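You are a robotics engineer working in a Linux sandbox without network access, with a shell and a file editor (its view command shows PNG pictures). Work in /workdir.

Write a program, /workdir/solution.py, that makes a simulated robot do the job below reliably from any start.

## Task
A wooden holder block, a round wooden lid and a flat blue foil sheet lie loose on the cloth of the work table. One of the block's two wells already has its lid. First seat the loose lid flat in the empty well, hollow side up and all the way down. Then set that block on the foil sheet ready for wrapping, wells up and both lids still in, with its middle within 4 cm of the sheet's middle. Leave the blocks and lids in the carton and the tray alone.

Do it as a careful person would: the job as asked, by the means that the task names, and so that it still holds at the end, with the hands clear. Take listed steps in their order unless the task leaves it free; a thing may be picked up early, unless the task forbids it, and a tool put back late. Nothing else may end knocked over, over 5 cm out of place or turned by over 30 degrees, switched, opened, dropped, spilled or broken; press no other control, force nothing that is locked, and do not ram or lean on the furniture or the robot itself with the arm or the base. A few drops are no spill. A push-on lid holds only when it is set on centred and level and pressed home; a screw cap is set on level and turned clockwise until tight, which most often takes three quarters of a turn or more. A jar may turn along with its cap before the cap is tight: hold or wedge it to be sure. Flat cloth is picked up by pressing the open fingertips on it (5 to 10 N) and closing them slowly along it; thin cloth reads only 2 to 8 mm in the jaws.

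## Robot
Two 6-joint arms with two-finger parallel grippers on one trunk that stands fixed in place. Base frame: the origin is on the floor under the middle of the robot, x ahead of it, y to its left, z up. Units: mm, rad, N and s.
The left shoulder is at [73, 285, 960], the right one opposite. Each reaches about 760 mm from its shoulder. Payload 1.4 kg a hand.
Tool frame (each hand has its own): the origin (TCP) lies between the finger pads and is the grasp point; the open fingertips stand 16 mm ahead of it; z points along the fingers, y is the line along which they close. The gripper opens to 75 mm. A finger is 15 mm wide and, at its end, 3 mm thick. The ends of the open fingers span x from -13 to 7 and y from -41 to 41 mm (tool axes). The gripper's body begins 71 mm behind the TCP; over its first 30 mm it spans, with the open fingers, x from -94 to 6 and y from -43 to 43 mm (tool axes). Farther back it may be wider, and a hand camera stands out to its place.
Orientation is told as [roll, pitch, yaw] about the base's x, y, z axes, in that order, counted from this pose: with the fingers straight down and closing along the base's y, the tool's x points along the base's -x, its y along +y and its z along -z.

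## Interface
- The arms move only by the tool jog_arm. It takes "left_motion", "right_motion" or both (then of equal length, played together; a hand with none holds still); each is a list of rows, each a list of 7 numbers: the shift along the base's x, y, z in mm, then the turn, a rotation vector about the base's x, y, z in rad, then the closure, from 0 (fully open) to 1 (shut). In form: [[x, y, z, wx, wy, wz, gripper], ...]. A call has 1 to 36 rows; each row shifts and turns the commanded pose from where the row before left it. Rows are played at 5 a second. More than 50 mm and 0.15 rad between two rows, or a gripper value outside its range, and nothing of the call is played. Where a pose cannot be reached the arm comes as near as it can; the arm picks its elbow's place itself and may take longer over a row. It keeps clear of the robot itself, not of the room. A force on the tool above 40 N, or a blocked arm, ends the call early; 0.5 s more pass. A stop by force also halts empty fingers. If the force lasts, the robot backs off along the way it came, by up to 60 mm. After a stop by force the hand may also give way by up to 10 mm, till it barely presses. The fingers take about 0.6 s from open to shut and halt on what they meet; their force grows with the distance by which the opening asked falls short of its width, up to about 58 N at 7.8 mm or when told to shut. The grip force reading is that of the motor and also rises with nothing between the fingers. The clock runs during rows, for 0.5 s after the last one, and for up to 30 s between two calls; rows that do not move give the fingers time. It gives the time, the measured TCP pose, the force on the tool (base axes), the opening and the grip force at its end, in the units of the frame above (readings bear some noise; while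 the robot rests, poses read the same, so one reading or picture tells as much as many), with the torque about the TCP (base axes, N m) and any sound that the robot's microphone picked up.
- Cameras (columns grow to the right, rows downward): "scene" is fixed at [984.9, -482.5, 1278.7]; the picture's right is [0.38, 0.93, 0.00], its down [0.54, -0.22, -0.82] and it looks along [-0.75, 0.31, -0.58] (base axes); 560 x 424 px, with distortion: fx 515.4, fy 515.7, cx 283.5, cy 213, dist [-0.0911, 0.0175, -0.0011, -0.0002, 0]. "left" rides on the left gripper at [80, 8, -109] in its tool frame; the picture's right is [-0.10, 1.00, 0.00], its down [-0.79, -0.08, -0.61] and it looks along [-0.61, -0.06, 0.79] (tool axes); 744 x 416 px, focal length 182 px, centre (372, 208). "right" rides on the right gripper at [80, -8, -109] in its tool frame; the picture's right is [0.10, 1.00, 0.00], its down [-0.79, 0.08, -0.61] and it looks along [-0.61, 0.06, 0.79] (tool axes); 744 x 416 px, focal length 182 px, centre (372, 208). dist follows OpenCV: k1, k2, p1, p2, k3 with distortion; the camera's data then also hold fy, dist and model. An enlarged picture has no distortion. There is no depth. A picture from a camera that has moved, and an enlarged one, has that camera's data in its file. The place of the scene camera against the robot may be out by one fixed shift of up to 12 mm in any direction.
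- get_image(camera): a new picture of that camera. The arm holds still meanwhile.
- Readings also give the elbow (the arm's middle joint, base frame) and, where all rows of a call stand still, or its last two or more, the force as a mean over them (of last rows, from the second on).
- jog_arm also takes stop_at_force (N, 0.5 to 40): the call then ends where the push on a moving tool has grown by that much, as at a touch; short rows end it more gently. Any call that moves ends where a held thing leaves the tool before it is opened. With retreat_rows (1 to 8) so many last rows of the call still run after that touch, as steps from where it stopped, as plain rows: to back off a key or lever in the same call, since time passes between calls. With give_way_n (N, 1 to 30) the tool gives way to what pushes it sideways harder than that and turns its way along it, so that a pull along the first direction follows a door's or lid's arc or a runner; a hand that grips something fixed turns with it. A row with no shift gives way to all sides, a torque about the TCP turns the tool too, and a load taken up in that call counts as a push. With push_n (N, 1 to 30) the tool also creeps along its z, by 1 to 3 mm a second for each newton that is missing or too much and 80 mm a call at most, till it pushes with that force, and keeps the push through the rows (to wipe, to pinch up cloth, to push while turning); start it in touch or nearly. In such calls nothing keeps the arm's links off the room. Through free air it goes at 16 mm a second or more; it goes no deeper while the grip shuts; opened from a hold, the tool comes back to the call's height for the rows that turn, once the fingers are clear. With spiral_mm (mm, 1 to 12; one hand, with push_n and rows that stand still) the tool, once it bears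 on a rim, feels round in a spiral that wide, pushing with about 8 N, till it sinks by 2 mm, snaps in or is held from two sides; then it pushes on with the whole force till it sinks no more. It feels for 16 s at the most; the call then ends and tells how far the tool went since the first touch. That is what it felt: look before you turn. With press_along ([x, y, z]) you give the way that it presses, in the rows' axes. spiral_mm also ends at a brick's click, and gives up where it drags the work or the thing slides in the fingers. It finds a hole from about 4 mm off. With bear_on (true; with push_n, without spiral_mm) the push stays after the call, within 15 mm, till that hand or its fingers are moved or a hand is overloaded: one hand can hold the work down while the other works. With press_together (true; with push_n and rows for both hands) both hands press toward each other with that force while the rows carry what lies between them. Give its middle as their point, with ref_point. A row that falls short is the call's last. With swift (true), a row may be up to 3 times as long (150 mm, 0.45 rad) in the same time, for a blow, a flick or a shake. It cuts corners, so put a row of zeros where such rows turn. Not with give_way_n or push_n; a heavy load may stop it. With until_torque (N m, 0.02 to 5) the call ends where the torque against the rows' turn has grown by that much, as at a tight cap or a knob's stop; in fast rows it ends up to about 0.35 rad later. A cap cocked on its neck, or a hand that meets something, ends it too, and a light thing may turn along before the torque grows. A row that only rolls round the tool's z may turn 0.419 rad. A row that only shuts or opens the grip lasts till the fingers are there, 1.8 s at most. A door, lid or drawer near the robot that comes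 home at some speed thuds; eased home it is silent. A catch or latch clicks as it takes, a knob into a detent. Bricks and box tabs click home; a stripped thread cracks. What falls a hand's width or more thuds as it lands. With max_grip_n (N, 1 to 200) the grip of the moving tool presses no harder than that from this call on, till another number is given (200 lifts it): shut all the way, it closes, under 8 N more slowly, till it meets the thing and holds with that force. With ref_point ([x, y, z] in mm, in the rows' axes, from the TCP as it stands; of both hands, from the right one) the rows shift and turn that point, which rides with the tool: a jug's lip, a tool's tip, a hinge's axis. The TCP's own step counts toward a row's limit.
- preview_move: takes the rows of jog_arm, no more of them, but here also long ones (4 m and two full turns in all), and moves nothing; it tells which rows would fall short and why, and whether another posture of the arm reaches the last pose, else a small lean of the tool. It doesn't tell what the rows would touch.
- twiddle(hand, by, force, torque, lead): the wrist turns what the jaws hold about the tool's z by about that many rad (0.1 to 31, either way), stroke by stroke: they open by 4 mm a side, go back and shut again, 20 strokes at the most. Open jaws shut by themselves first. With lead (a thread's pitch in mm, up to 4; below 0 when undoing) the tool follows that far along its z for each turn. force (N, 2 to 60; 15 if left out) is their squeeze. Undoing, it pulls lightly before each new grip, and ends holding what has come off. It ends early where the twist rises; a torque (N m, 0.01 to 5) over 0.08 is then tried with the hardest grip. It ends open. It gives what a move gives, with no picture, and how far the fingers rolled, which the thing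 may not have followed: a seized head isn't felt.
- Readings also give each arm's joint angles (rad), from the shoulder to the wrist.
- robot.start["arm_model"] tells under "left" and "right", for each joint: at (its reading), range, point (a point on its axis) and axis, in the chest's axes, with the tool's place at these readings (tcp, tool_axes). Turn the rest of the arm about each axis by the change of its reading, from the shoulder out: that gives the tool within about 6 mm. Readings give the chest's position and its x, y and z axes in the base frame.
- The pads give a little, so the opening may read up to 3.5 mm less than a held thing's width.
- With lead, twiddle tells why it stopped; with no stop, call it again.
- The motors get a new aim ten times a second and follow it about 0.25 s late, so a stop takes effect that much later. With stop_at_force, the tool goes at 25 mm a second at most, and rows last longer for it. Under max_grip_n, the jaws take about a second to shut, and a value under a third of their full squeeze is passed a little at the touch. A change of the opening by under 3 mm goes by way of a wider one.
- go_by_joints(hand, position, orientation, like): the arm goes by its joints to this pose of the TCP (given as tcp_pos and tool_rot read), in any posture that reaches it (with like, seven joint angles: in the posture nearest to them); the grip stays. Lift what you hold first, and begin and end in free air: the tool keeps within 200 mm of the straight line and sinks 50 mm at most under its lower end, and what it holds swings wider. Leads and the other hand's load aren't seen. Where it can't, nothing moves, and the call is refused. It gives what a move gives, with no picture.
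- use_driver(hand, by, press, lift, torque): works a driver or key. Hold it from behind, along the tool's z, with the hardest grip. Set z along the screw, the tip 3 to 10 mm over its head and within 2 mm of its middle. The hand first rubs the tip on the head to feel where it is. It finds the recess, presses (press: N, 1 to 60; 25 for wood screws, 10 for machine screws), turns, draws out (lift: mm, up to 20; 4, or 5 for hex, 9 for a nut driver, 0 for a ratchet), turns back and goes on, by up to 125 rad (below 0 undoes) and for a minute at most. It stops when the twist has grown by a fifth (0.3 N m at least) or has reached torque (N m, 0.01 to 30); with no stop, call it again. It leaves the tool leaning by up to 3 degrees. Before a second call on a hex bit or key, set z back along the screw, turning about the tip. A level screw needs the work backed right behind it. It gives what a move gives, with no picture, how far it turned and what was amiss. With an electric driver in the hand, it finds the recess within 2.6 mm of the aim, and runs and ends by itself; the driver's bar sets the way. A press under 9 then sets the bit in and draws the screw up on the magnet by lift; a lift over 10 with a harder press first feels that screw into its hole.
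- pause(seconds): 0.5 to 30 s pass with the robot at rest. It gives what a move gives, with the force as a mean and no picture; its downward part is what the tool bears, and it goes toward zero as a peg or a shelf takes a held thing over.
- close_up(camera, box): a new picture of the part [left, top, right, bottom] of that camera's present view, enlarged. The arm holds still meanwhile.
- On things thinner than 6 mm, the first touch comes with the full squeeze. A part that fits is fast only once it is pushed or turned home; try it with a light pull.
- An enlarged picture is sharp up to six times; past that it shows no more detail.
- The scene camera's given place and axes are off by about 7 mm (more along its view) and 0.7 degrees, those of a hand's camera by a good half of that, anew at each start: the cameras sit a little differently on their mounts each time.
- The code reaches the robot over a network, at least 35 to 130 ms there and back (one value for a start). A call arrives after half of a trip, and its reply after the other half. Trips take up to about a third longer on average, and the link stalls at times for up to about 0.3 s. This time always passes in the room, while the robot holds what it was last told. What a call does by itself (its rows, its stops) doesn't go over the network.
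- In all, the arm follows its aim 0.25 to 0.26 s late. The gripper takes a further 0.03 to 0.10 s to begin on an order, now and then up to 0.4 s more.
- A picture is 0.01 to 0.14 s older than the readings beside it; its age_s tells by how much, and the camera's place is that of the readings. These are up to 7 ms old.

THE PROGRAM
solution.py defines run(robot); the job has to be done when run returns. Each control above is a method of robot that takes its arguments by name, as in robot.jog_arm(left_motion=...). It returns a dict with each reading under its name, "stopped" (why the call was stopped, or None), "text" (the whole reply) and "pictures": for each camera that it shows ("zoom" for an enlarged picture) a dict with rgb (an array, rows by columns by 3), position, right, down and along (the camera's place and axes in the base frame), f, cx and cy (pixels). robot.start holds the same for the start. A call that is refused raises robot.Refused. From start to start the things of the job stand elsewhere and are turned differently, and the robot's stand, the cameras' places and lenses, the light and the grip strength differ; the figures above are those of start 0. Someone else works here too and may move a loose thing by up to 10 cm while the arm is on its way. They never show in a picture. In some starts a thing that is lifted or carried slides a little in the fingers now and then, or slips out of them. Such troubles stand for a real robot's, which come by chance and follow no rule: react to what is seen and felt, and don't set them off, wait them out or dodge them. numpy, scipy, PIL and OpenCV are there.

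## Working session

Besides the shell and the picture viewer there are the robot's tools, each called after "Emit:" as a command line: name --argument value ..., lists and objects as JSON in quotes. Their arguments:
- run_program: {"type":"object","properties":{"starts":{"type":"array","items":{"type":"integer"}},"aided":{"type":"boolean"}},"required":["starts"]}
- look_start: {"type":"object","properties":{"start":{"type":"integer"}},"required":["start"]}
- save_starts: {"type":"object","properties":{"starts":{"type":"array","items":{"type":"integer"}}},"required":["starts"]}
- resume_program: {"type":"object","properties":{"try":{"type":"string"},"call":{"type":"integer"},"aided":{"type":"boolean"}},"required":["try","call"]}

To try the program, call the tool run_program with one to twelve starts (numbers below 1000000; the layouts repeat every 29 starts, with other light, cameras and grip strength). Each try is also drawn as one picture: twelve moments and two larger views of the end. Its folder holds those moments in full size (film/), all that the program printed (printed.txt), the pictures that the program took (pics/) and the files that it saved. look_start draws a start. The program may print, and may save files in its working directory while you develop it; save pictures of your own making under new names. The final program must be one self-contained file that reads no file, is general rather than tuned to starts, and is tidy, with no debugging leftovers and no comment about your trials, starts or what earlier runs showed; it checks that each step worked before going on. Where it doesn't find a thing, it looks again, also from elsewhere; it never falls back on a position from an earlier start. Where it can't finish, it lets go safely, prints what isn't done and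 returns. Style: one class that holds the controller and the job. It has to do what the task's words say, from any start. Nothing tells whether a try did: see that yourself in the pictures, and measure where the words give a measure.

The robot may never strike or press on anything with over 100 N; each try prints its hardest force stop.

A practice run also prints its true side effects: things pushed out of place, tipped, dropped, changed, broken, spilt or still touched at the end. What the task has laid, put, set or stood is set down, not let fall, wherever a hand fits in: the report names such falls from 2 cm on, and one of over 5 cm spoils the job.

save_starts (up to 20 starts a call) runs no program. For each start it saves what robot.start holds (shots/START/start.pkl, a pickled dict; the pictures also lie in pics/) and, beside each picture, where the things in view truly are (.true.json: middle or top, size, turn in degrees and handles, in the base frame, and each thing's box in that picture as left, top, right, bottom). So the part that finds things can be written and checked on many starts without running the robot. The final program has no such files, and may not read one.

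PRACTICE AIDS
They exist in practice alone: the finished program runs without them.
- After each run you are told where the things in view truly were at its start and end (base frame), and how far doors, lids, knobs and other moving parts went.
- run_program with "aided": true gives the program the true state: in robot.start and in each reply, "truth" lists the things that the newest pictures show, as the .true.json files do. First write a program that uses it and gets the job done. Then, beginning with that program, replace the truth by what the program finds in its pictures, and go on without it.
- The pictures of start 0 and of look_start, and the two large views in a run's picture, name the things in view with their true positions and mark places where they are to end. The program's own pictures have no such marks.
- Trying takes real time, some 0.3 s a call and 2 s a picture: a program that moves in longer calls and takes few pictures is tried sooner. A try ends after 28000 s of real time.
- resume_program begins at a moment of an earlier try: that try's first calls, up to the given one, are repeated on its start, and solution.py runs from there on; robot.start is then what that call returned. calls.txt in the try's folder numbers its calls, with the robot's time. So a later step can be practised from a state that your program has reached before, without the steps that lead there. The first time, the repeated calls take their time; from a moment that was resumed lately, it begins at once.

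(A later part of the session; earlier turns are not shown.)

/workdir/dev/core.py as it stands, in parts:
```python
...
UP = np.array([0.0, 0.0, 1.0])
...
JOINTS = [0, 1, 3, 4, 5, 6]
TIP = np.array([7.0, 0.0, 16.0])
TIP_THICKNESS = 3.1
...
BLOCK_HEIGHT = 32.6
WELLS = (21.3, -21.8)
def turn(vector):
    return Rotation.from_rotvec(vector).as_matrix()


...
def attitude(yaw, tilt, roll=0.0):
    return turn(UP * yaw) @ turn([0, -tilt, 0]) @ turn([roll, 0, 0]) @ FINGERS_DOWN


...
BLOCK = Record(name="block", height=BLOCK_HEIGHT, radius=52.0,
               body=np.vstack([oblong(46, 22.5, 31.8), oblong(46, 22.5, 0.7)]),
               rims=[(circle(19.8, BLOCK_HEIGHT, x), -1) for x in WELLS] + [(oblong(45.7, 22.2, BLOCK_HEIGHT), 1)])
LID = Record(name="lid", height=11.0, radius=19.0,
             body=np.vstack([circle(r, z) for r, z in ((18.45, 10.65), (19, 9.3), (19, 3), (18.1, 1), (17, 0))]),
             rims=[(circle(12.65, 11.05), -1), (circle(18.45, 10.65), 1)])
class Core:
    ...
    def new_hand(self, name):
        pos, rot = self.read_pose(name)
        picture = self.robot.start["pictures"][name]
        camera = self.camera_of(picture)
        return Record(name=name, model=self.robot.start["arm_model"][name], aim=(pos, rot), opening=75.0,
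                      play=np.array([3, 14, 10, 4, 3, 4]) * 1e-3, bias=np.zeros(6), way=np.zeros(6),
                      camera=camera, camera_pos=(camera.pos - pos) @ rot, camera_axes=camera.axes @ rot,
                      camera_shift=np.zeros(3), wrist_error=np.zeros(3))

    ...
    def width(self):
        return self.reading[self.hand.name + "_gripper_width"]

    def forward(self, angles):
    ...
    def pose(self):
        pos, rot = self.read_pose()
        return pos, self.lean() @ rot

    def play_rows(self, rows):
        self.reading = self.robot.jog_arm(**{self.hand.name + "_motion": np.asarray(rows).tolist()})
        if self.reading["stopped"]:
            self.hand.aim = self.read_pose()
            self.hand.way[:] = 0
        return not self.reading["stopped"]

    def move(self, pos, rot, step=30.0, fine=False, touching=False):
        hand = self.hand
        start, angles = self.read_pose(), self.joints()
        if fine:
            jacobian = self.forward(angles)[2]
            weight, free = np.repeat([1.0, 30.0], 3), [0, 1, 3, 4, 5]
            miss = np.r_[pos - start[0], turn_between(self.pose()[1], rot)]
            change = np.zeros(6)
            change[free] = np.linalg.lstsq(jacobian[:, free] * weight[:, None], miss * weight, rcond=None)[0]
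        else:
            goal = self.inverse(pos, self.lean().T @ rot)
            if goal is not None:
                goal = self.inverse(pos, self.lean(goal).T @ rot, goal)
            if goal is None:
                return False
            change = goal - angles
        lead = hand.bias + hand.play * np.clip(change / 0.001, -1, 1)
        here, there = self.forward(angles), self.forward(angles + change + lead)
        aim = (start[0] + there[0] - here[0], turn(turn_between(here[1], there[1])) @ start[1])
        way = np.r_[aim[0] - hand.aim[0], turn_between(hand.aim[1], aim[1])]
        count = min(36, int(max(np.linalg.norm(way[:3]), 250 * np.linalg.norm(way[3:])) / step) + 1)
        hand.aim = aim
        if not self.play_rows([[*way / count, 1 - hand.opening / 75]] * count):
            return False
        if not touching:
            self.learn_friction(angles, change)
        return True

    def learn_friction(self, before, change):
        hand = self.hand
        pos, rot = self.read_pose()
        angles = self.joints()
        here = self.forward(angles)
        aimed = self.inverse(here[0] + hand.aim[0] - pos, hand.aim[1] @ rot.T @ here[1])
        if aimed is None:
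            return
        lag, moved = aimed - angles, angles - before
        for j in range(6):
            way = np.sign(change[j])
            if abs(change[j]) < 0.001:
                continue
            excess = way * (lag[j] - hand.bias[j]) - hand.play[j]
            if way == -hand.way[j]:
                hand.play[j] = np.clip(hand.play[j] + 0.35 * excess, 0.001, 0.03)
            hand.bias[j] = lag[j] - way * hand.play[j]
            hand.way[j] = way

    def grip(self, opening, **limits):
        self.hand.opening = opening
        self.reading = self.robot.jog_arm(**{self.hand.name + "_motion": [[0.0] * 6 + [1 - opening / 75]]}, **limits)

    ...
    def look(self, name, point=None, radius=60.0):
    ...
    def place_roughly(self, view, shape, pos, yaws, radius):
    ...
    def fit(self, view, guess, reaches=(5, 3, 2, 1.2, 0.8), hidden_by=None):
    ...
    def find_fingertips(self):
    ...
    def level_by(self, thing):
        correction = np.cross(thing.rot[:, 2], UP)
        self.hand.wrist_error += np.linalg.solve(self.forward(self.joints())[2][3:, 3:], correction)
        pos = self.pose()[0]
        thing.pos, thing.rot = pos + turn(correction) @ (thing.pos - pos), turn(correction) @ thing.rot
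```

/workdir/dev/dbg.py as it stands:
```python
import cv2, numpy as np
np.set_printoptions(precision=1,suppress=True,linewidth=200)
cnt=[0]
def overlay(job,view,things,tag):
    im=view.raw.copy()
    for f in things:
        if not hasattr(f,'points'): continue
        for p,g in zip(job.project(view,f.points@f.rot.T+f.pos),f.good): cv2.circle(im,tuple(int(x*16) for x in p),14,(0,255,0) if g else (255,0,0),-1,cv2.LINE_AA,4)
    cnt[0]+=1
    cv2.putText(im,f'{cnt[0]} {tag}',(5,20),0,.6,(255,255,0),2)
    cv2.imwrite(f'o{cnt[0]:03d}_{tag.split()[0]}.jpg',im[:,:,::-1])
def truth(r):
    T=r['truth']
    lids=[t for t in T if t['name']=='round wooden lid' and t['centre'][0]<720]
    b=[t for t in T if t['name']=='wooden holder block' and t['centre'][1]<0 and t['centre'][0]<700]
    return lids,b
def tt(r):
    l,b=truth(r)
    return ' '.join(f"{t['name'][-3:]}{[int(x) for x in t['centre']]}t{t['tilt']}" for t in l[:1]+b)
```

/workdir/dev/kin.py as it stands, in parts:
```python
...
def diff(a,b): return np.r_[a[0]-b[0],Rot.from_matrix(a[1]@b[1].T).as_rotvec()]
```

```bash
cd /workdir; cat $(ls -d runs/*_start4 | tail -1)/log.txt | tr -s ' '
```

```text
lag0 [ 4.8 10.1 9.5 -8.1 2.9 -5.9]
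[ 0. -5. 0. 0. 0. 0.] [1.1 0.7 0.2 4.2 1.9 0.1] [-5.1, -1.4, 0.3]
[ 0. -10. 0. 0. 0. 0.] [ 0. 1.4 -2.6 3.2 -0.3 -0.9] [-2.0, 0.2, 0.1]
[ 0. -15. 0. 0. 0. 0.] [ 0.2 1.5 -3.7 4.2 -0.2 -0.8] [1.2, -0.1, -0.6]
[ 0. -20. 0. 0. 0. 0.] [ 0.8 -0.9 1. -4.1 0. -0.2] [3.0, 0.7, -0.2]
[ 0. -25. 0. 0. 0. 0.] [ 0.4 1.5 -4. 2.5 -0.1 -0.6] [0.2, -0.6, -0.3]
[ 0. -30. 0. 0. 0. 0.] [ 1.5 -1.9 2.1 -6.2 2.8 -1.5] [-0.8, -0.5, -0.4]
[ 0. -35. 0. 0. 0. 0.] [ 2.4 -6.7 5.8 -8. 4. -0.6] [2.7, 0.0, -2.1]
[ 0. -40. 0. 0. 0. 0.] [ 2.7 -9.5 4.9 -6.3 4.1 -0.3] [4.7, 1.1, -1.8]
[ 0. -35. 0. 0. 0. 0.] [ 1.9 -9.1 8. -9.9 4. -1.1] [5.9, 1.4, -0.9]
[ 0. -30. 0. 0. 0. 0.] [ 2.6 -8.6 7.2 -5.6 4. -0.5] [2.2, -0.4, -1.6]
[ 0. -25. 0. 0. 0. 0.] [ 2.8 -8.2 7.4 -6.1 4.1 -0.2] [0.4, -0.6, -1.0]
[ 0. -20. 0. 0. 0. 0.] [ 2.4 -7.1 6.1 -3. 2.9 -0.6] [-2.6, -1.3, -0.1]
[ 0. -15. 0. 0. 0. 0.] [ 2.7 -7.8 8.1 -8.3 3.6 -2.3] [1.9, -1.2, 2.9]
[ 0. -10. 0. 0. 0. 0.] [ 2.9 -8.9 11.2 -8.3 3.4 -3. ] [-2.5, -1.3, 1.5]
[ 0. -5. 0. 0. 0. 0.] [ 3.2 -2.8 6.2 -1.3 4.5 -1.7] [-8.4, -2.0, 0.6]
[0. 0. 0. 0. 0. 0.] [ 2.9 -2.1 6.4 -2.2 2.5 -2. ] [-1.5, 0.1, 1.1]
[0. 5. 0. 0. 0. 0.] [ 2.8 5.8 6.6 -0.4 3.5 -5. ] [-4.0, -0.4, 1.1]
[ 0. 10. 0. 0. 0. 0.] [ 3. 6. 7.9 -5.9 3.4 -5.8] [-2.5, -1.4, 1.5]
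[0. 5. 0. 0. 0. 0.] [ 3.1 7.2 6.1 -3.2 3.4 -5.7] [-4.5, -1.2, 1.5]
[0. 0. 0. 0. 0. 0.] [ 2.9 6. 5.1 -8. 4.2 -3. ] [1.4, 0.3, 0.6]
[ 0. 0. -5. 0. 0. 0.] [ 2.3 7.1 3.7 -2.7 4. -3.6] [-4.1, -1.7, 0.2]
[ 0. 0. -10. 0. 0. 0.] [ 1.7 5.8 4.4 -10.1 3.7 -5.2] [1.4, 0.3, 0.5]
[ 0. 0. -15. 0. 0. 0.] [ 2.5 7.4 -4.1 -5.3 3.9 -4.4] [-8.0, -1.6, 1.1]
[ 0. 0. -20. 0. 0. 0.] [ 2.4 4.8 -12.6 -5.2 3.9 -5.5] [4.8, 0.3, -0.5]
[ 0. 0. -25. 0. 0. 0.] [ 2.6 5.5 -13.3 -5.1 3.9 -5.3] [0.2, -0.5, -0.5]
[ 0. 0. -30. 0. 0. 0.] [ 3.1 6. -26.7 0.8 4.1 -4.9] [-0.3, -0.1, 0.7]
[ 0. 0. -35. 0. 0. 0.] [ 1.8 6.2 -26.9 -0.2 3.8 -6.1] [-6.7, -1.6, 0.8]
[ 0. 0. -40. 0. 0. 0.] [ 2.4 6.9 -29.5 -7.3 4.1 -5.6] [-5.6, -1.9, 0.4]
[ 0. 0. -35. 0. 0. 0.] [ 2.6 7.3 -29.2 -6.1 4.1 -5.3] [-1.3, 0.0, 1.1]
[ 0. 0. -30. 0. 0. 0.] [ 2.2 6.2 -22.7 -8.4 4. -5.7] [4.6, 0.5, 0.5]
[ 0. 0. -25. 0. 0. 0.] [ 2.9 6.2 -17.9 -9.2 4.1 -5. ] [3.4, 0.5, 0.7]
[ 0. 0. -20. 0. 0. 0.] [ 3.2 8.1 -15.3 -6.7 3.5 -6.7] [-5.4, -1.3, 0.2]
[ 0. 0. -15. 0. 0. 0.] [ 0.6 5.6 -7.4 -11.1 3.9 -5.3] [-2.9, 0.0, -0.7]
[ 0. 0. -10. 0. 0. 0.] [ 0.5 5.3 -5.6 -1.7 3.4 -6.4] [3.1, -0.1, 0.3]
[ 0. 0. -5. 0. 0. 0.] [ 3.1 7.5 -6.2 -1.3 3.3 -6.7] [1.3, 0.0, 1.0]
[0. 0. 0. 0. 0. 0.] [ 3.6 8.2 0.6 -3.8 3.4 -6.2] [-0.7, -0.1, 1.0]
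[0. 0. 5. 0. 0. 0.] [ 4. 7.1 15.6 -7.6 3.3 -5.7] [-5.9, -2.3, 1.6]
[ 0. 0. 10. 0. 0. 0.] [ 3.9 8.1 17.9 -5. 3.2 -5.8] [-5.1, -1.8, 0.6]
[0. 0. 5. 0. 0. 0.] [ 2.6 7.4 13.6 -4. 3. -7.2] [-5.6, -1.8, 0.0]
[0. 0. 0. 0. 0. 0.] [ 3.6 8.3 6.9 -1.1 3.3 -6.1] [-0.3, -0.5, 0.5]
[ 0. 0. 0. -3. 0. 0.] [ 0.3 7.3 4.1 -1.4 3.2 -6.5] [1.1, 0.6, 0.5]
[ 0. 0. 0. -6. 0. 0.] [ 2.5 7.9 3.4 -1.3 3.1 -7.2] [-4.0, -1.2, 0.1]
[ 0. 0. 0. -9. 0. 0.] [ 4.3 7.9 9. -16.8 3.6 -5.5] [-2.9, -1.3, 0.5]
[ 0. 0. 0. -12. 0. 0.] [ 3.9 7.7 9.3 -16.9 3.5 -5.9] [-4.3, -1.5, 0.8]
[ 0. 0. 0. -15. 0. 0.] [ 4.2 6.9 5.2 -16.1 3.6 -5.7] [2.1, -0.1, -1.0]
[ 0. 0. 0. -18. 0. 0.] [ 3.2 7.3 5.4 -16.7 3.4 -6.6] [-2.4, -1.0, 0.1]
[ 0. 0. 0. -21. 0. 0.] [ 3.9 8.9 2.9 -25.7 3.7 -6. ] [1.3, 0.0, 0.9]
[ 0. 0. 0. -24. 0. 0.] [ 3. 8.7 3.6 -26.3 4. -4.9] [-1.4, -0.1, -1.1]
[ 0. 0. 0. -21. 0. 0.] [ 3.7 8.8 3.1 -25.8 3.7 -6.2] [2.6, -0.5, 0.4]
[ 0. 0. 0. -18. 0. 0.] [ 4.3 7.9 5.5 -26.3 4.8 -5.6] [-5.3, -2.1, 1.0]
[ 0. 0. 0. -15. 0. 0.] [ 3.2 7.8 4.7 -25.5 4.5 -6.7] [0.2, -0.6, 0.7]
[ 0. 0. 0. -12. 0. 0.] [ 3.9 7.9 10.6 -24.5 3.6 -5.9] [-4.4, -1.5, 1.1]
[ 0. 0. 0. -9. 0. 0.] [ 4.2 7.2 12.2 -23.4 4.7 -5.6] [0.3, -1.3, 1.3]
[ 0. 0. 0. -6. 0. 0.] [ 3.4 7.1 12.1 -19.2 3.9 -4.5] [-1.8, -0.7, 0.7]
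[ 0. 0. 0. -3. 0. 0.] [ 3.4 7.1 12.1 -19.2 3.9 -4.5] [-0.9, -0.4, 0.1]
[0. 0. 0. 0. 0. 0.] [ 3.2 8. 10.2 -13.1 3.5 -5.6] [1.0, 0.3, 1.0]
[0. 0. 0. 3. 0. 0.] [ 3. 7.1 11.6 -10.7 3.2 -6.8] [1.6, -0.7, 0.3]
[0. 0. 0. 6. 0. 0.] [ 2.4 8.6 9.9 -6.5 3.5 -5.4] [-1.3, -1.0, 0.6]
[0. 0. 0. 3. 0. 0.] [ 3.5 8.7 9.8 -6.5 3.3 -6.2] [-1.7, -1.2, -0.6]
[0. 0. 0. 0. 0. 0.] [ 1.6 7.9 11.8 -9.6 3.3 -6.2] [-5.3, -1.4, -0.4]
[0. 0. 0. 0. 0. 0.] [ 3.4 7.8 11. -8.8 3.3 -6.4] [-0.6, -0.4, 0.3]
[0. 0. 0. 0. 0. 0.] [ 3.4 7.8 11. -8.8 3.3 -6.4] [-1.2, 0.0, 0.3]
[0. 0. 0. 0. 0. 0.] [ 3.4 7.8 11. -8.8 3.3 -6.4] [-0.3, -0.2, 0.5]
[0. 0. 0. 0. 0. 0.] [ 3.4 7.8 11. -8.8 3.3 -6.4] [-0.5, -0.3, 0.4]
[0. 0. 0. 0. 0. 0.] [ 3.4 7.8 11. -8.8 3.3 -6.4] [-0.5, -0.6, 0.3]
[0. 0. 0. 0. 0. 0.1] [ 3.6 8.1 11. -9. 3.3 -6.2] [-2.0, -0.8, 0.1]
[0. 0. 0. 0. 0. 0.1] [ 3.6 8.1 11. -9. 3.3 -6.2] [-0.3, -0.9, -0.6]
[0. 0. 0. 0. 0. 0.1] [ 3.6 8.1 11. -9. 3.3 -6.2] [0.2, 0.1, 0.0]
```

```bash
cd /workdir; python3 - <<'E'
s=open('dev/core.py').read()
s=s.replace("TIP = np.array([7.0, 0.0, 16.0])","TIP = np.array([7.0, 0.0, 14.0])")
s=s.replace("play=np.array([3, 14, 10, 4, 3, 4]) * 1e-3, bias=np.zeros(6), way=np.zeros(6),","lag=np.outer([-1, 1], [3, 14, 7, 5, 3, 4]) * 1e-3,")
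s=s.replace("            self.hand.way[:] = 0\n","")
s=s.replace("lead = hand.bias + hand.play * np.clip(change / 0.001, -1, 1)","lead = hand.lag.mean(0) + np.ptp(hand.lag, axis=0) / 2 * np.clip(change / (np.array([2,1.5,3,6,6,6])*1e-3), -1, 1)")
s=s.replace("""        if not self.play_rows([[*way / count, 1 - hand.opening / 75]] * count):""","""        shares = np.r_[np.ones(count), [0.4, 0.1] if count > 1 else [0.2]]
        if not self.play_rows([[*way * share, 1 - hand.opening / 75] for share in shares / shares.sum()]):""")
s=s.replace("count = min(36,","count = min(34,")
a=s.index("        for j in range(6):\n            way"); b=s.index("    def grip")
s=s[:a]+"""        for edge, way in zip(hand.lag, (-1, 1)):
            edge += 0.4 * (lag - edge) * ((way * moved > 0.002) | (way * (lag - edge) > 0))
            edge += way * 0.001 * ((way * change > 0.002) & (way * moved < 0.001))
        hand.lag[:] = hand.lag.mean(0) + np.outer([-0.5, 0.5], np.clip(hand.lag[1] - hand.lag[0], 0.003, 0.06))

"""+s[b:]
open('dev/core.py','w').write(s)
E
cat > solution.py <<'E'
import sys; sys.path.insert(0,'/workdir/dev')
from core import *
from dbg import *
def run(robot):
    sys.stdout=open('log.txt','w',buffering=1)
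    j=Core(robot); l,b=truth(robot.start)
    lid=np.array([*l[0]['centre'][:2],720.]); blk=np.array([*b[0]['centre'][:2],720.])
    j.hand=j.hands['left']; j.move(np.array([280,330,960.]),attitude(0,0)); j.hand=j.hands['right']
    rad=lambda p: np.arctan2(p[1]+300,p[0]-60)
    dist=lambda p: np.hypot(p[1]+300,p[0]-60)
    tilt=max(0,(max(dist(lid),dist(blk))-463)/240); print('tilt',tilt)
    j.move(blk+[0,20,100],attitude(rad(blk),tilt)); print(j.find_fingertips())
    v=j.look('right',blk+UP*16,75); B=j.fit(v,j.place_roughly(v,BLOCK,blk,[np.pi/2],50)); j.level_by(B)
    R=attitude(rad(lid),tilt); Y=turn(UP*rad(lid))
    j.move(lid+UP*80,R); j.move(lid+UP*45,R); j.grip(52)
    want=np.array([-5,0,7.])
    for i in range(10):
        v=j.look('right',lid+UP*5,32); L=j.fit(v,j.place_roughly(v,LID,lid,[0],30)); lid=L.pos
        p,r=j.pose(); e=(p+r@TIP-lid)@Y-want
        print('err',e,'%.2f'%L.score,j.hand.lag[:,:4].ravel()*1e3)
        if (abs(e)<[2,2,1]).all(): break
        j.move(lid+Y@want-r@TIP+UP*(4 if e[2]>10 else 0),R,fine=True,step=8)
    j.grip(0,max_grip_n=20); print('w',j.width(),j.reading['right_finger_force'],tt(j.reading))
    def held(tag,L):
        v=j.look('right',L.pos+UP*5,25); L=j.fit(v,L); p,r=j.pose()
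        print(tag,'tip-lid',(p+r@TIP-L.pos)@r@attitude(0,tilt).T,'n',np.degrees(L.rot[:2,2]),'%.2f'%L.score,j.width(),tt(j.reading)); overlay(j,v,[L],tag)
        return (L.pos-p)@r,r.T@L.rot
    hp,hr=held('grip',L)
    def H():
        p,r=j.pose(); return Record(shape=LID,pos=p+r@hp,rot=r@hr)
    j.move(j.pose()[0]+UP*45,R,step=12); hp,hr=held('lift',H())
    R=attitude(rad(blk),tilt); Y=turn(UP*rad(blk))
    well=B.pos+B.rot@[WELLS[0],0,BLOCK_HEIGHT]
    j.move(well+UP*14-R@hp,R,step=20)
    def see():
        nonlocal B,well
        v=j.look('right',(B.pos+UP*20+well)/2,45); L=j.fit(v,H(),(1.5,1,.8)); B=j.fit(v,B,hidden_by=L); well=B.pos+B.rot@[WELLS[0],0,BLOCK_HEIGHT]
        print('  lid-well',(H().pos-well)@Y,(L.pos-well)@Y,'%.2f %.2f'%(L.score,B.score),j.reading['right_force'],tt(j.reading))
        return v,L
    for off in ([0,0,0],[2.5,0,0],[0,2.5,0],[0,0,0]):
        print('off',off)
        for i in range(7):
            v,L=see(); e=(H().pos-well)@Y-off-UP*3
            if (abs(e)<[1,1,2]).all(): break
            j.move(j.pose()[0]-Y@e,R,fine=True,step=8)
        print(' down')
        j.move(j.pose()[0]-UP*(e[2]+10),R,fine=True,step=3,touching=True); v,L=see(); overlay(j,v,[L,B],'in')
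        if off!=[0,0,0] or cnt[0]<5: j.move(j.pose()[0]+UP*12,R,fine=True,step=5)
    j.grip(48); print(tt(j.reading),j.reading['text'][-200:])
    overlay(j,j.look('right',well,40),[],'rel')
    j.move(j.pose()[0]+UP*50,R); print(tt(j.reading)); overlay(j,j.look('right',well,40),[],'end')
E
cat > dev/lg.sh <<'E'
#!/bin/bash
for s in "$@"; do echo "== $s"; cat $(ls -d /workdir/runs/*_start$s | tail -1)/log.txt | tr -s ' '; done
E
chmod +x dev/lg.sh
```

```text
(no output)
```

Emit:
run_program --starts '[1,25]' --aided true

```text
start 1: the program ran to its end; ended at 47 s after 46 calls; force stops 0; side effects: none; picture: runs/008_start1/film.png
truly, at the start (base frame, mm): round wooden lid middle [444.0, -108.0, 725.0], turned 3.0 degrees; block top [515.0, -229.0, 735.0], turned -90.0 degrees; wooden holder block middle [515.0, -250.0, 736.0], turned -90.0 degrees; foil wrapping sheet middle [465.0, -440.0, 721.0], its own corners [[380.0, -355.0, 720.0], [391.0, -531.0, 722.0], [549.0, -525.0, 720.0], [540.0, -346.0, 720.0]], 100% lying open; long unfinished wooden box middle [695.0, 450.0, 749.0], turned -90.0 degrees; round wooden lid middle [515.0, -272.0, 740.0], turned -90.0 degrees; wooden holder block middle [685.0, 225.0, 741.0], turned -82.0 degrees; foil wrapping sheet middle [460.0, 700.0, 721.0], its own corners [[388.0, 795.0, 721.0], [374.0, 616.0, 720.0], [534.0, 605.0, 720.0], [545.0, 783.0, 721.0]], 100% lying open; square unfinished wooden box middle [778.0, 408.0, 806.0], turned -90.0 degrees; low unfinished wooden box middle [774.0, 508.0, 806.0], turned -90.0 degrees; wooden holder block middle [783.0, 311.0, 741.0], turned -178.0 degrees; wooden holder block middle [774.0, 265.0, 741.0], turned -179.0 degrees
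truly, at the end (base frame, mm): round wooden lid middle [515.0, -229.0, 740.0], turned -12.0 degrees; block top [515.0, -228.0, 735.0], turned -90.0 degrees; wooden holder block middle [515.0, -250.0, 736.0], turned -90.0 degrees; foil wrapping sheet middle [465.0, -440.0, 721.0], its own corners [[380.0, -355.0, 720.0], [391.0, -531.0, 722.0], [549.0, -525.0, 720.0], [540.0, -346.0, 720.0]], 100% lying open; round wooden lid middle [515.0, -271.0, 740.0], turned -90.0 degrees; dusting rag middle [774.0, -294.0, 727.0], its own corners [[744.0, -341.0, 730.0], [721.0, -330.0, 722.0], [764.0, -273.0, 731.0], [751.0, -249.0, 721.0]], 32% lying open; tape strip middle [636.0, -535.0, 786.0], turned -91.0 degrees; tape strip middle [636.0, -586.0, 786.0], turned -91.0 degrees; tape roll middle [710.0, -561.0, 782.0], turned to 0.0 degrees (shut 0.0, open 360.0); tape dispenser middle [716.0, -562.0, 756.0], turned -91.0 degrees; wooden holder block middle [775.0, 95.0, 770.0], turned -174.0 degrees; round wooden lid middle [898.0, -436.0, 746.0], turned -88.0 degrees; wooden holder block middle [757.0, 143.0, 761.0], turned -167.0 degrees
truly, parts that move: tape roll turns from 0 (shut) to 360 (open) degrees: 0 at the start, 0 to 0 on the way, 0 at the end

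start 25: the program ran to its end; ended at 66 s after 66 calls; force stops 0; side effects: none; picture: runs/008_start25/film.png
truly, at the start (base frame, mm): round wooden lid middle [609.0, -82.0, 725.0], turned -91.0 degrees; block top [565.0, -229.0, 735.0], turned -90.0 degrees; wooden holder block middle [565.0, -250.0, 736.0], turned -90.0 degrees; foil wrapping sheet middle [515.0, -440.0, 721.0], its own corners [[430.0, -355.0, 720.0], [441.0, -531.0, 722.0], [599.0, -525.0, 720.0], [590.0, -346.0, 720.0]], 100% lying open; round wooden lid middle [565.0, -272.0, 740.0], turned -90.0 degrees; foil wrapping sheet middle [510.0, 700.0, 721.0], its own corners [[438.0, 795.0, 721.0], [424.0, 616.0, 720.0], [584.0, 605.0, 720.0], [595.0, 783.0, 721.0]], 100% lying open; long unfinished wooden box middle [745.0, 450.0, 749.0], turned -90.0 degrees; square unfinished wooden box middle [828.0, 408.0, 806.0], turned -90.0 degrees
truly, at the end (base frame, mm): round wooden lid middle [565.0, -229.0, 740.0], turned -100.0 degrees; block top [566.0, -228.0, 735.0], turned -90.0 degrees; wooden holder block middle [566.0, -250.0, 736.0], turned -90.0 degrees; foil wrapping sheet middle [515.0, -440.0, 721.0], its own corners [[430.0, -355.0, 720.0], [441.0, -531.0, 722.0], [599.0, -525.0, 720.0], [590.0, -346.0, 720.0]], 100% lying open; round wooden lid middle [566.0, -271.0, 740.0], turned -90.0 degrees; dusting rag middle [824.0, -294.0, 727.0], its own corners [[794.0, -341.0, 730.0], [771.0, -330.0, 722.0], [814.0, -273.0, 731.0], [801.0, -249.0, 721.0]], 32% lying open; tape strip middle [686.0, -535.0, 786.0], turned -91.0 degrees; tape strip middle [686.0, -586.0, 786.0], turned -91.0 degrees; tape roll middle [760.0, -561.0, 782.0], turned to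 0.0 degrees (shut 0.0, open 360.0); tape dispenser middle [766.0, -562.0, 756.0], turned -91.0 degrees; wooden holder block middle [825.0, 95.0, 770.0], turned -174.0 degrees
truly, parts that move: tape roll turns from 0 (shut) to 360 (open) degrees: 0 at the start, 0 to 0 on the way, 0 at the end
```

```bash
cd /workdir; dev/lg.sh 1 25 | cut -c1-150
```

```text
== 1
tilt 0
tips [6. 1.6 8.5] [3.4 3.8] 0.3
True
err [-3.8 -2.7 22.9] 1.00 [ -3.1 -15.2 -12.9 2.1 2.9 15.7 3.5 10.1]
err [-3.4 -0.6 2.2] 0.97 [ -3.1 -15.2 -5.8 -3.7 3.2 11.6 4.1 10.1]
err [-1.8 -0.5 -0.8] 0.96 [ -3.1 -15.2 -2.1 -7.7 3.2 9.5 4.1 10.1]
w 37.0 16.0 lid[444, -108, 726]t1 ock[515, -250, 736]t0
grip tip-lid [-5.1 -0.1 5. ] n [0.2 0.2] 0.88 37.0 lid[444, -108, 726]t1 ock[515, -250, 736]t0
lift tip-lid [-5.2 -0.1 5.2] n [0.4 0.4] 0.89 37.0 lid[441, -110, 769]t1 ock[515, -250, 736]t0
off [0, 0, 0]
 lid-well [-1.8 5.6 15.7] [-1.9 5.6 15.7] 0.86 0.88 [-7.0, 0.5, 0.4] lid[512, -223, 774]t1 ock[515, -250, 736]t0
 lid-well [0.5 0.1 2.4] [0.3 0. 2.4] 0.78 0.88 [-3.7, 0.7, 0.2] lid[515, -229, 761]t1 ock[515, -250, 736]t0
 down
 lid-well [ 2.2 -0.4 -0.2] [ 2.1 -0.5 -0.1] 0.77 0.89 [-7.3, -0.4, 3.2] lid[517, -229, 758]t1 ock[515, -250, 736]t0
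off [2.5, 0, 0]
 lid-well [-1.6 -0.7 7. ] [-1.7 -0.7 7.1] 0.78 0.84 [3.6, 0.5, -1.2] lid[513, -230, 765]t1 ock[515, -250, 736]t0
 lid-well [ 2.5 -0.5 4.3] [ 2.4 -0.5 4.3] 0.80 0.86 [-5.6, -0.4, 1.4] lid[517, -229, 763]t1 ock[515, -250, 736]t0
 down
 lid-well [ 5. -0.3 -0.4] [ 4.9 -0.3 -0.4] 0.78 0.87 [-6.4, -0.9, 3.5] lid[520, -228, 758]t2 ock[515, -250, 736]t0
off [0, 2.5, 0]
 lid-well [ 4.8 -0.4 11.6] [ 4.9 -0.4 11.5] 0.83 0.91 [7.3, 0.7, -2.2] lid[519, -229, 770]t2 ock[515, -250, 736]t0
 lid-well [-2.2 0.7 2.3] [-2.3 0.7 2.4] 0.73 0.85 [-11.3, -1.4, 1.0] lid[513, -228, 761]t0 ock[515, -250, 736]t0
 lid-well [0.9 2.3 1.7] [0.8 2.3 1.7] 0.74 0.89 [0.2, -1.2, -1.9] lid[516, -226, 760]t1 ock[515, -250, 736]t0
 down
 lid-well [2.9 2.5 0.3] [2.8 2.4 0.3] 0.77 0.91 [-1.0, -0.5, 3.7] lid[517, -226, 759]t1 ock[515, -250, 736]t0
off [0, 0, 0]
 lid-well [ 3. 2.4 12.1] [ 3. 2.4 11.9] 0.81 0.90 [9.7, 2.2, -1.2] lid[517, -226, 770]t2 ock[515, -250, 736]t0
 lid-well [-0.4 0.7 4. ] [-0.5 0.7 4. ] 0.74 0.88 [-3.2, -0.3, 2.6] lid[514, -228, 762]t1 ock[515, -250, 736]t0
 down
 lid-well [-1.2 0.7 0.2] [-1.3 0.5 0.2] 0.70 0.88 [-4.5, -1.1, 2.9] lid[514, -228, 759]t0 ock[515, -250, 736]t0
lid[515, -229, 740]t0 ock[515, -250, 736]t0 right_elbow: [313.0, -263.1, 1078.8]
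right joints allow a turn about the tool's z of: [2.094, -2.094]
chest position: [0.2, -0.0, 960.0]
chest axes: [[1.0, 0.0, 0.0], [0.0, 1.0, 0.0], [0.0, 0.0, 1.0]]
lid[515, -229, 740]t0 ock[515, -250, 736]t0
== 25
tilt 0.5320780782631104
tips [7.4 1.6 9.1] [3.5 3.8] 0.73
True
err [ 3.2 -8.9 11.6] 0.99 [ -3. -14. -12.6 -7.1 3.2 15.4 5.1 12.3]
err [-2.4 -0.3 2.4] 0.87 [ -3. -14. -12.6 -7.1 3.4 15.4 -0.7 9.2]
err [ 2.3 -0.3 0. ] 0.90 [ -3. -14. -8.4 -4.5 3.4 14.5 -0.7 9.2]
err [0.2 0.1 2.1] 0.88 [ -3. -14.3 -1.9 -4.6 2. 14.5 2.8 3.6]
err [2.1 0.1 1.8] 0.93 [ -2.2 -14.3 0.9 -2.5 2. 13.4 3.9 3.6]
err [ 0.4 0.9 -0.9] 0.88 [ -2. -14.3 0.4 -2.5 2. 12.6 3.4 6.6]
w 36.9 16.3 lid[609, -81, 726]t0 ock[565, -250, 736]t0
grip tip-lid [-6.5 -0.2 3.1] n [ 0.8 -0.5] 0.81 36.9 lid[609, -81, 726]t0 ock[565, -250, 736]t0
lift tip-lid [-6.7 -0.2 3.2] n [-0.1 -0.9] 0.78 36.9 lid[606, -82, 764]t1 ock[565, -250, 736]t0
off [0, 0, 0]
 lid-well [ 0.4 5. 11.7] [ 0.3 4.9 11.6] 0.71 0.93 [4.6, 1.2, -1.1] lid[564, -224, 770]t2 ock[565, -250, 736]t0
 lid-well [-1.8 -0.6 0.5] [-2. -0.6 0.6] 0.69 0.89 [-2.5, -0.3, 0.9] lid[563, -229, 759]t1 ock[565, -250, 736]t0
 lid-well [-0.9 -0.2 0.8] [-1.1 -0.3 0.9] 0.69 0.91 [2.3, 0.5, -1.8] lid[564, -229, 759]t1 ock[565, -250, 736]t0
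 lid-well [-0.1 -0.2 2.8] [-0.2 -0.3 2.8] 0.69 0.90 [2.1, 0.9, -2.3] lid[565, -229, 761]t2 ock[565, -250, 736]t0
 down
 lid-well [ 3.8 -0.1 -0.5] [ 3.9 -0.1 -0.6] 0.68 0.90 [-1.3, -1.3, 3.7] lid[569, -228, 758]t3 ock[565, -250, 736]t0
off [2.5, 0, 0]
 lid-well [ 2.7 -0.2 7.9] [ 2.7 -0.3 7.9] 0.65 0.91 [1.0, 0.2, -2.4] lid[568, -229, 766]t3 ock[565, -250, 736]t0
 lid-well [ 1.4 -0.4 2. ] [ 1.4 -0.4 2. ] 0.68 0.89 [-3.5, -0.7, 1.4] lid[566, -229, 760]t2 ock[565, -250, 736]t0
 lid-well [3.8 0.1 3.4] [3.8 0. 3.4] 0.70 0.91 [2.7, 1.1, -1.0] lid[569, -228, 762]t3 ock[565, -250, 736]t0
 lid-well [2. 0. 2.7] [ 2. -0.1 2.7] 0.68 0.91 [1.7, 0.7, -1.1] lid[567, -228, 761]t2 ock[565, -250, 736]t0
 down
 lid-well [ 5. -0.2 -0.8] [ 5. -0.3 -0.8] 0.68 0.91 [-6.3, -0.1, 5.6] lid[570, -228, 758]t3 ock[565, -250, 737]t1
off [0, 2.5, 0]
 lid-well [ 2.6 -0.5 7.1] [ 2.6 -0.5 7.1] 0.67 0.92 [-0.6, -0.3, -3.4] lid[568, -229, 765]t3 ock[565, -250, 736]t0
 lid-well [ 0.3 -0.5 3.5] [ 0.2 -0.6 3.5] 0.67 0.91 [0.7, 0.0, 1.9] lid[566, -229, 762]t2 ock[565, -250, 736]t0
 lid-well [0. 0.7 3. ] [0.1 0.6 2.9] 0.69 0.90 [-6.7, -1.7, 2.2] lid[565, -228, 761]t2 ock[565, -250, 736]t0
 lid-well [-0.5 2.4 2.8] [-0.6 2.4 2.9] 0.70 0.93 [1.8, -0.9, -0.2] lid[564, -226, 761]t2 ock[565, -250, 736]t0
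 down
 lid-well [1.9 2.8 0.3] [2. 2.8 0.3] 0.69 0.94 [-4.2, -1.6, 3.0] lid[567, -226, 759]t3 ock[565, -250, 736]t0
off [0, 0, 0]
 lid-well [ 1.9 2.4 11.5] [ 2.1 2.3 11.4] 0.73 0.93 [6.2, 1.1, -1.9] lid[567, -226, 770]t3 ock[566, -250, 736]t0
 lid-well [-1. 2.5 1.4] [-0.9 2.4 1.3] 0.70 0.90 [-1.8, -0.9, 0.8] lid[564, -226, 760]t2 ock[566, -250, 736]t0
 lid-well [-0.2 2.5 1.6] [-0.2 2.4 1.7] 0.70 0.92 [3.1, 1.9, -2.1] lid[565, -226, 760]t2 ock[566, -250, 736]t0
 lid-well [0.4 0.3 2.9] [0.3 0.2 2.9] 0.67 0.91 [3.3, 0.7, -1.2] lid[566, -228, 761]t2 ock[566, -250, 736]t0
 down
 lid-well [ 2.4 0.2 -0.9] [ 2.4 0.1 -0.9] 0.70 0.89 [-4.6, -1.3, 3.4] lid[568, -228, 758]t3 ock[566, -250, 737]t1
lid[566, -229, 740]t0 ock[566, -250, 736]t0 right_elbow: [261.9, -269.0, 1148.7]
right joints allow a turn about the tool's z of: [2.094, -2.094]
chest position: [-0.1, 0.0, 960.0]
chest axes: [[1.0, 0.0, 0.0], [0.0, 1.0, 0.0], [0.0, 0.0, 1.0]]
lid[565, -229, 740]t0 ock[566, -250, 736]t0
```

```bash
cd /workdir; python3 - <<'E'
s=open('dev/core.py').read()
s=s.replace("fine=False, touching=False):","fine=False, press=0.0):")
s=s.replace("        here, there = self.forward(angles), self.forward(angles + change + lead)\n","        here = self.forward(angles)\n        there = self.forward(angles + change + lead - here[2][2] * press / 80e3)\n")
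s=s.replace("if not touching:","if not press:")
open('dev/core.py','w').write(s)
s=open('solution.py').read()
a=s.index("    for off in ("); b=s.index("    j.grip(48)")
s=s[:a]+'''    for n,(mode,off) in enumerate((('servo',[1.5,0,0]),('servo',[-1,1.5,0]),('wig',[1.5,0,0]),('wig',[-1,1.5,0]),('spiral',[1.5,1,0]))):
        print(mode,off)
        for i in range(5):
            v,L=see(0); e=(H().pos-well)@Y-off-UP*2
            if (abs(e)<[1.2,1.2,2]).all(): break
            j.move(j.pose()[0]-Y@e,R,fine=True,step=8)
        j.move(j.pose()[0]-UP*(e[2]+2),R,fine=True,step=3,press=1); v,L=see()
        if mode=='servo':
            for i in range(6):
                e=H().pos-well
                if e[2]<-1.8: break
                j.move(j.pose()[0]-e*[1.2,1.2,0],R,fine=True,step=3,press=.8); v,L=see()
        if mode=='wig':
            for i in range(2):
                a=np.arange(25)*np.pi/3; r=np.minimum(np.linspace(0,5,25),np.linspace(18,0,25)); P=np.c_[r*np.cos(a),r*np.sin(a)]
                j.play_rows([[*d,0,0,0,0,1] for d in np.diff(P,axis=0)]); v,L=see()
                if (H().pos-well)[2]<-1.8: break
        if mode=='spiral':
            j.reading=robot.jog_arm(right_motion=[[0,0,0,0,0,0,1]]*3,push_n=3,spiral_mm=4,press_along=[0,0,-1]); print(j.reading['stopped'],[l for l in j.reading['text'].split('\\n') if not l.startswith(('left','right','chest'))]); v,L=see()
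        overlay(j,v,[L,B],'in')
        if n<4: j.move(j.pose()[0]+UP*10,R,fine=True,step=5)
'''+s[b:]
s=s.replace("def see():","def see(pr=1):").replace("        print('  lid-well',(H().pos-well)@Y,","        if pr: print('  lid-well',").replace(",j.reading['text'][-200:]","").replace("        print('err'","        0 and print('err'").replace("max_grip_n=20","max_grip_n=30")
open('solution.py','w').write(s)
E
```

```text
(no output)
```

Emit:
run_program --starts '[1,25]' --aided true

```text
start 1: the program ran to its end; ended at 100 s after 90 calls; force stops 0; side effects: none; picture: runs/009_start1/film.png
truly, at the start (base frame, mm): round wooden lid middle [444.0, -108.0, 725.0], turned 3.0 degrees; block top [515.0, -229.0, 735.0], turned -90.0 degrees; wooden holder block middle [515.0, -250.0, 736.0], turned -90.0 degrees; foil wrapping sheet middle [465.0, -440.0, 721.0], its own corners [[380.0, -355.0, 720.0], [391.0, -531.0, 722.0], [549.0, -525.0, 720.0], [540.0, -346.0, 720.0]], 100% lying open; long unfinished wooden box middle [695.0, 450.0, 749.0], turned -90.0 degrees; round wooden lid middle [515.0, -272.0, 740.0], turned -90.0 degrees; wooden holder block middle [685.0, 225.0, 741.0], turned -82.0 degrees; foil wrapping sheet middle [460.0, 700.0, 721.0], its own corners [[388.0, 795.0, 721.0], [374.0, 616.0, 720.0], [534.0, 605.0, 720.0], [545.0, 783.0, 721.0]], 100% lying open; square unfinished wooden box middle [778.0, 408.0, 806.0], turned -90.0 degrees; low unfinished wooden box middle [774.0, 508.0, 806.0], turned -90.0 degrees; wooden holder block middle [783.0, 311.0, 741.0], turned -178.0 degrees; wooden holder block middle [774.0, 265.0, 741.0], turned -179.0 degrees
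truly, at the end (base frame, mm): round wooden lid middle [511.0, -228.0, 751.0], turned -17.0 degrees; block top [511.0, -228.0, 735.0], turned -87.0 degrees; wooden holder block middle [512.0, -249.0, 736.0], turned -87.0 degrees; foil wrapping sheet middle [465.0, -440.0, 721.0], its own corners [[380.0, -355.0, 720.0], [391.0, -531.0, 722.0], [549.0, -525.0, 720.0], [540.0, -346.0, 720.0]], 100% lying open; round wooden lid middle [513.0, -271.0, 740.0], turned -87.0 degrees; dusting rag middle [774.0, -294.0, 727.0], its own corners [[744.0, -341.0, 730.0], [721.0, -330.0, 722.0], [764.0, -273.0, 731.0], [751.0, -249.0, 721.0]], 32% lying open; tape strip middle [636.0, -535.0, 786.0], turned -91.0 degrees; tape strip middle [636.0, -586.0, 786.0], turned -91.0 degrees; tape roll middle [710.0, -561.0, 782.0], turned to 0.0 degrees (shut 0.0, open 360.0); tape dispenser middle [716.0, -562.0, 756.0], turned -91.0 degrees; wooden holder block middle [775.0, 95.0, 770.0], turned -174.0 degrees; round wooden lid middle [898.0, -436.0, 746.0], turned -88.0 degrees; wooden holder block middle [757.0, 143.0, 761.0], turned -167.0 degrees
truly, parts that move: tape roll turns from 0 (shut) to 360 (open) degrees: 0 at the start, 0 to 0 on the way, 0 at the end

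start 25: the program ran to its end; ended at 118 s after 101 calls; force stops 0; side effects: none; picture: runs/009_start25/film.png
truly, at the start (base frame, mm): round wooden lid middle [609.0, -82.0, 725.0], turned -91.0 degrees; block top [565.0, -229.0, 735.0], turned -90.0 degrees; wooden holder block middle [565.0, -250.0, 736.0], turned -90.0 degrees; foil wrapping sheet middle [515.0, -440.0, 721.0], its own corners [[430.0, -355.0, 720.0], [441.0, -531.0, 722.0], [599.0, -525.0, 720.0], [590.0, -346.0, 720.0]], 100% lying open; round wooden lid middle [565.0, -272.0, 740.0], turned -90.0 degrees; foil wrapping sheet middle [510.0, 700.0, 721.0], its own corners [[438.0, 795.0, 721.0], [424.0, 616.0, 720.0], [584.0, 605.0, 720.0], [595.0, 783.0, 721.0]], 100% lying open; long unfinished wooden box middle [745.0, 450.0, 749.0], turned -90.0 degrees; square unfinished wooden box middle [828.0, 408.0, 806.0], turned -90.0 degrees
truly, at the end (base frame, mm): round wooden lid middle [562.0, -228.0, 740.0], turned -100.0 degrees; block top [563.0, -227.0, 735.0], turned -88.0 degrees; wooden holder block middle [563.0, -249.0, 736.0], turned -88.0 degrees; foil wrapping sheet middle [515.0, -440.0, 721.0], its own corners [[430.0, -355.0, 720.0], [441.0, -531.0, 722.0], [599.0, -525.0, 720.0], [590.0, -346.0, 720.0]], 100% lying open; round wooden lid middle [563.0, -270.0, 740.0], turned -91.0 degrees; dusting rag middle [824.0, -294.0, 727.0], its own corners [[794.0, -341.0, 730.0], [771.0, -330.0, 722.0], [814.0, -273.0, 731.0], [801.0, -249.0, 721.0]], 32% lying open; tape strip middle [686.0, -535.0, 786.0], turned -91.0 degrees; tape strip middle [686.0, -586.0, 786.0], turned -91.0 degrees; tape roll middle [760.0, -561.0, 782.0], turned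 to 0.0 degrees (shut 0.0, open 360.0); tape dispenser middle [766.0, -562.0, 756.0], turned -91.0 degrees; wooden holder block middle [825.0, 95.0, 770.0], turned -174.0 degrees
truly, parts that move: tape roll turns from 0 (shut) to 360 (open) degrees: 0 at the start, 0 to 0 on the way, 0 at the end
```

```bash
cd /workdir; dev/lg.sh 1 25 | cut -c1-250
```

```text
== 1
tilt 0
tips [6. 1.6 8.5] [3.4 3.8] 0.3
True
w 36.8 26.3 lid[444, -107, 726]t0 ock[515, -250, 736]t0
grip tip-lid [-4.1 -0.2 4.7] n [ 0.7 -0.7] 0.90 36.8 lid[444, -107, 726]t0 ock[515, -250, 736]t0
lift tip-lid [-4.2 -0.2 4.8] n [ 0.8 -0.5] 0.89 36.8 lid[442, -108, 770]t0 ock[515, -250, 736]t0
servo [1.5, 0, 0]
 lid-well [0.8 1. 0.2] 0.78 0.88 [0.0, -0.7, 0.4] lid[516, -228, 758]t0 ock[515, -250, 736]t0
 lid-well [-0.8 0.1 0.1] 0.75 0.87 [-4.5, 0.2, -0.3] lid[513, -228, 758]t0 ock[514, -250, 736]t0
 lid-well [-0.9 0. -0.4] 0.74 0.89 [-4.4, -0.3, 0.5] lid[513, -229, 758]t0 ock[514, -250, 736]t0
 lid-well [0.1 0.1 0.4] 0.76 0.87 [-5.0, 0.6, -0.8] lid[514, -228, 759]t0 ock[514, -250, 736]t0
 lid-well [-0.9 -0.1 -0.7] 0.74 0.86 [-0.3, -0.3, 0.8] lid[513, -229, 757]t1 ock[514, -250, 736]t0
 lid-well [-0. -0. -2.5] 0.73 0.87 [5.4, 0.6, 0.8] lid[513, -228, 756]t0 ock[514, -250, 736]t0
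servo [-1, 1.5, 0]
 lid-well [0.7 2.5 0.2] 0.76 0.92 [2.9, 0.2, 4.1] lid[513, -226, 758]t0 ock[513, -250, 736]t0
 lid-well [0.7 2.5 0.2] 0.77 0.92 [-0.6, 0.9, 0.8] lid[512, -226, 758]t0 ock[513, -250, 736]t0
 lid-well [0.5 0.6 0.2] 0.78 0.90 [-1.7, 0.5, 1.0] lid[513, -228, 758]t0 ock[513, -250, 736]t0
 lid-well [-1.4 0.4 0.5] 0.73 0.88 [-5.1, -0.4, 0.0] lid[511, -228, 759]t1 ock[513, -250, 736]t0
 lid-well [-0.2 -0.8 0.4] 0.76 0.86 [4.4, 1.0, 0.1] lid[512, -230, 759]t0 ock[513, -250, 736]t0
 lid-well [-0.1 -0.9 0.3] 0.74 0.83 [7.7, 2.2, 0.6] lid[512, -230, 759]t0 ock[513, -250, 736]t0
 lid-well [-0.1 -0.8 0.2] 0.74 0.84 [7.0, 0.5, 0.0] lid[512, -230, 759]t0 ock[513, -250, 736]t0
wig [1.5, 0, 0]
 lid-well [-0.3 0.1 -3.2] 0.74 0.86 [-5.6, -1.2, 1.8] lid[511, -229, 756]t0 ock[513, -250, 736]t0
 lid-well [ 0.6 0.2 -2.6] 0.74 0.91 [-7.5, -1.1, 2.8] lid[513, -228, 756]t1 ock[513, -250, 736]t0
wig [-1, 1.5, 0]
 lid-well [-0.7 1.2 0.1] 0.76 0.87 [2.1, -0.2, 3.1] lid[510, -227, 758]t0 ock[512, -250, 736]t0
 lid-well [-0.8 1.2 0.3] 0.77 0.89 [-5.6, -1.0, 2.6] lid[510, -227, 758]t0 ock[512, -250, 736]t0
 lid-well [-0.8 1.3 0.3] 0.74 0.89 [-6.4, -1.6, 1.5] lid[510, -227, 758]t0 ock[512, -250, 736]t0
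spiral [1.5, 1, 0]
 lid-well [1.4 1.5 0.1] 0.81 0.90 [2.4, -0.7, 1.6] lid[512, -227, 758]t1 ock[512, -250, 736]t0
None ['time: 96.3', 'the right tool went since the first touch: [-0.7, 0.2, -0.2]']
 lid-well [ 0.6 1.6 -0.1] 0.76 0.90 [4.3, -0.3, 5.4] lid[511, -226, 758]t2 ock[512, -249, 736]t0
lid[511, -228, 751]t27 ock[512, -249, 736]t0
lid[511, -228, 751]t27 ock[512, -249, 736]t0
== 25
tilt 0.5320780782631104
tips [7.4 1.6 9.1] [3.5 3.8] 0.73
True
w 36.7 27.7 lid[609, -82, 726]t0 ock[565, -250, 736]t0
grip tip-lid [-3.5 -0.2 6.1] n [ 0.5 -0.5] 0.86 36.7 lid[609, -82, 726]t0 ock[565, -250, 736]t0
lift tip-lid [-3.7 -0.2 6.1] n [ 0.7 -0.5] 0.84 36.7 lid[606, -83, 766]t0 ock[565, -250, 736]t0
servo [1.5, 0, 0]
 lid-well [ 2.4 -0.2 -0.3] 0.79 0.91 [-1.7, 0.4, 2.7] lid[568, -229, 758]t0 ock[565, -250, 737]t1
 lid-well [ 2.5 -0.3 0.1] 0.76 0.90 [-0.1, 0.2, -1.1] lid[568, -229, 758]t0 ock[565, -250, 736]t0
 lid-well [ 2.4 -0.2 0. ] 0.79 0.91 [2.0, 0.7, -1.8] lid[567, -229, 758]t0 ock[565, -250, 736]t0
 lid-well [ 2.1 -0.2 0.1] 0.79 0.92 [0.6, 0.9, -0.8] lid[567, -229, 758]t0 ock[565, -250, 736]t0
 lid-well [ 2.1 -0.2 0. ] 0.79 0.93 [0.4, 1.0, -1.8] lid[567, -229, 758]t0 ock[565, -250, 736]t0
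 lid-well [ 1.9 -0.2 0.1] 0.79 0.93 [0.8, 0.3, -1.1] lid[567, -229, 758]t0 ock[565, -250, 736]t0
 lid-well [ 1.8 -0.2 0.1] 0.79 0.93 [0.7, -0.1, -1.8] lid[567, -229, 758]t0 ock[565, -250, 736]t0
servo [-1, 1.5, 0]
 lid-well [0.1 1.9 0.1] 0.80 0.92 [-2.7, -0.3, 3.1] lid[564, -227, 758]t0 ock[565, -250, 736]t0
 lid-well [0.6 1.8 0.4] 0.79 0.95 [0.1, 0.8, 1.6] lid[565, -227, 759]t0 ock[565, -250, 736]t0
 lid-well [0.4 1.6 0.4] 0.77 0.94 [0.7, 0.5, -0.5] lid[565, -227, 759]t0 ock[565, -250, 736]t0
 lid-well [0.4 0. 0.4] 0.77 0.92 [-2.1, 1.2, 0.1] lid[565, -228, 759]t0 ock[565, -250, 736]t0
 lid-well [0.5 0.1 0.3] 0.80 0.92 [-7.7, -1.5, 0.9] lid[565, -228, 759]t0 ock[565, -250, 736]t0
 lid-well [0.6 0.1 0.3] 0.77 0.94 [0.3, -0.5, -0.5] lid[565, -228, 759]t0 ock[565, -250, 736]t0
 lid-well [0.5 0.1 0.4] 0.77 0.93 [2.4, 0.0, -1.0] lid[565, -228, 759]t0 ock[565, -250, 736]t0
wig [1.5, 0, 0]
 lid-well [1.4 0.3 0.2] 0.79 0.93 [-2.3, -0.2, 3.0] lid[566, -228, 758]t0 ock[565, -250, 737]t0
 lid-well [ 4.3 -0.2 -0.9] 0.78 0.90 [-1.4, -0.1, 2.5] lid[570, -228, 758]t1 ock[566, -250, 737]t2
 lid-well [ 4.9 -0.3 -0.9] 0.78 0.93 [0.0, 0.1, 2.0] lid[571, -228, 758]t1 ock[566, -250, 737]t2
wig [-1, 1.5, 0]
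 lid-well [-1.8 0.8 0. ] 0.78 0.93 [-2.7, -0.6, 2.8] lid[564, -228, 758]t1 ock[566, -250, 736]t0
 lid-well [ 0.4 0.9 -4.3] 0.50 0.91 [1.4, 0.3, 3.1] lid[566, -227, 754]t1 ock[566, -250, 736]t0
spiral [1.5, 1, 0]
 lid-well [2.8 0.9 0.2] 0.79 0.93 [-3.7, -1.7, 4.4] lid[567, -227, 759]t1 ock[565, -249, 737]t0
None ['time: 115.3', 'the right tool went since the first touch: [-0.9, -0.2, -2.8]']
 lid-well [ 3.9 0.5 -1.8] 0.59 0.95 [0.4, 2.5, 7.7] lid[569, -226, 757]t8 ock[566, -248, 736]t0
lid[567, -228, 740]t0 ock[566, -249, 736]t0
lid[562, -228, 740]t0 ock[563, -249, 736]t0
```

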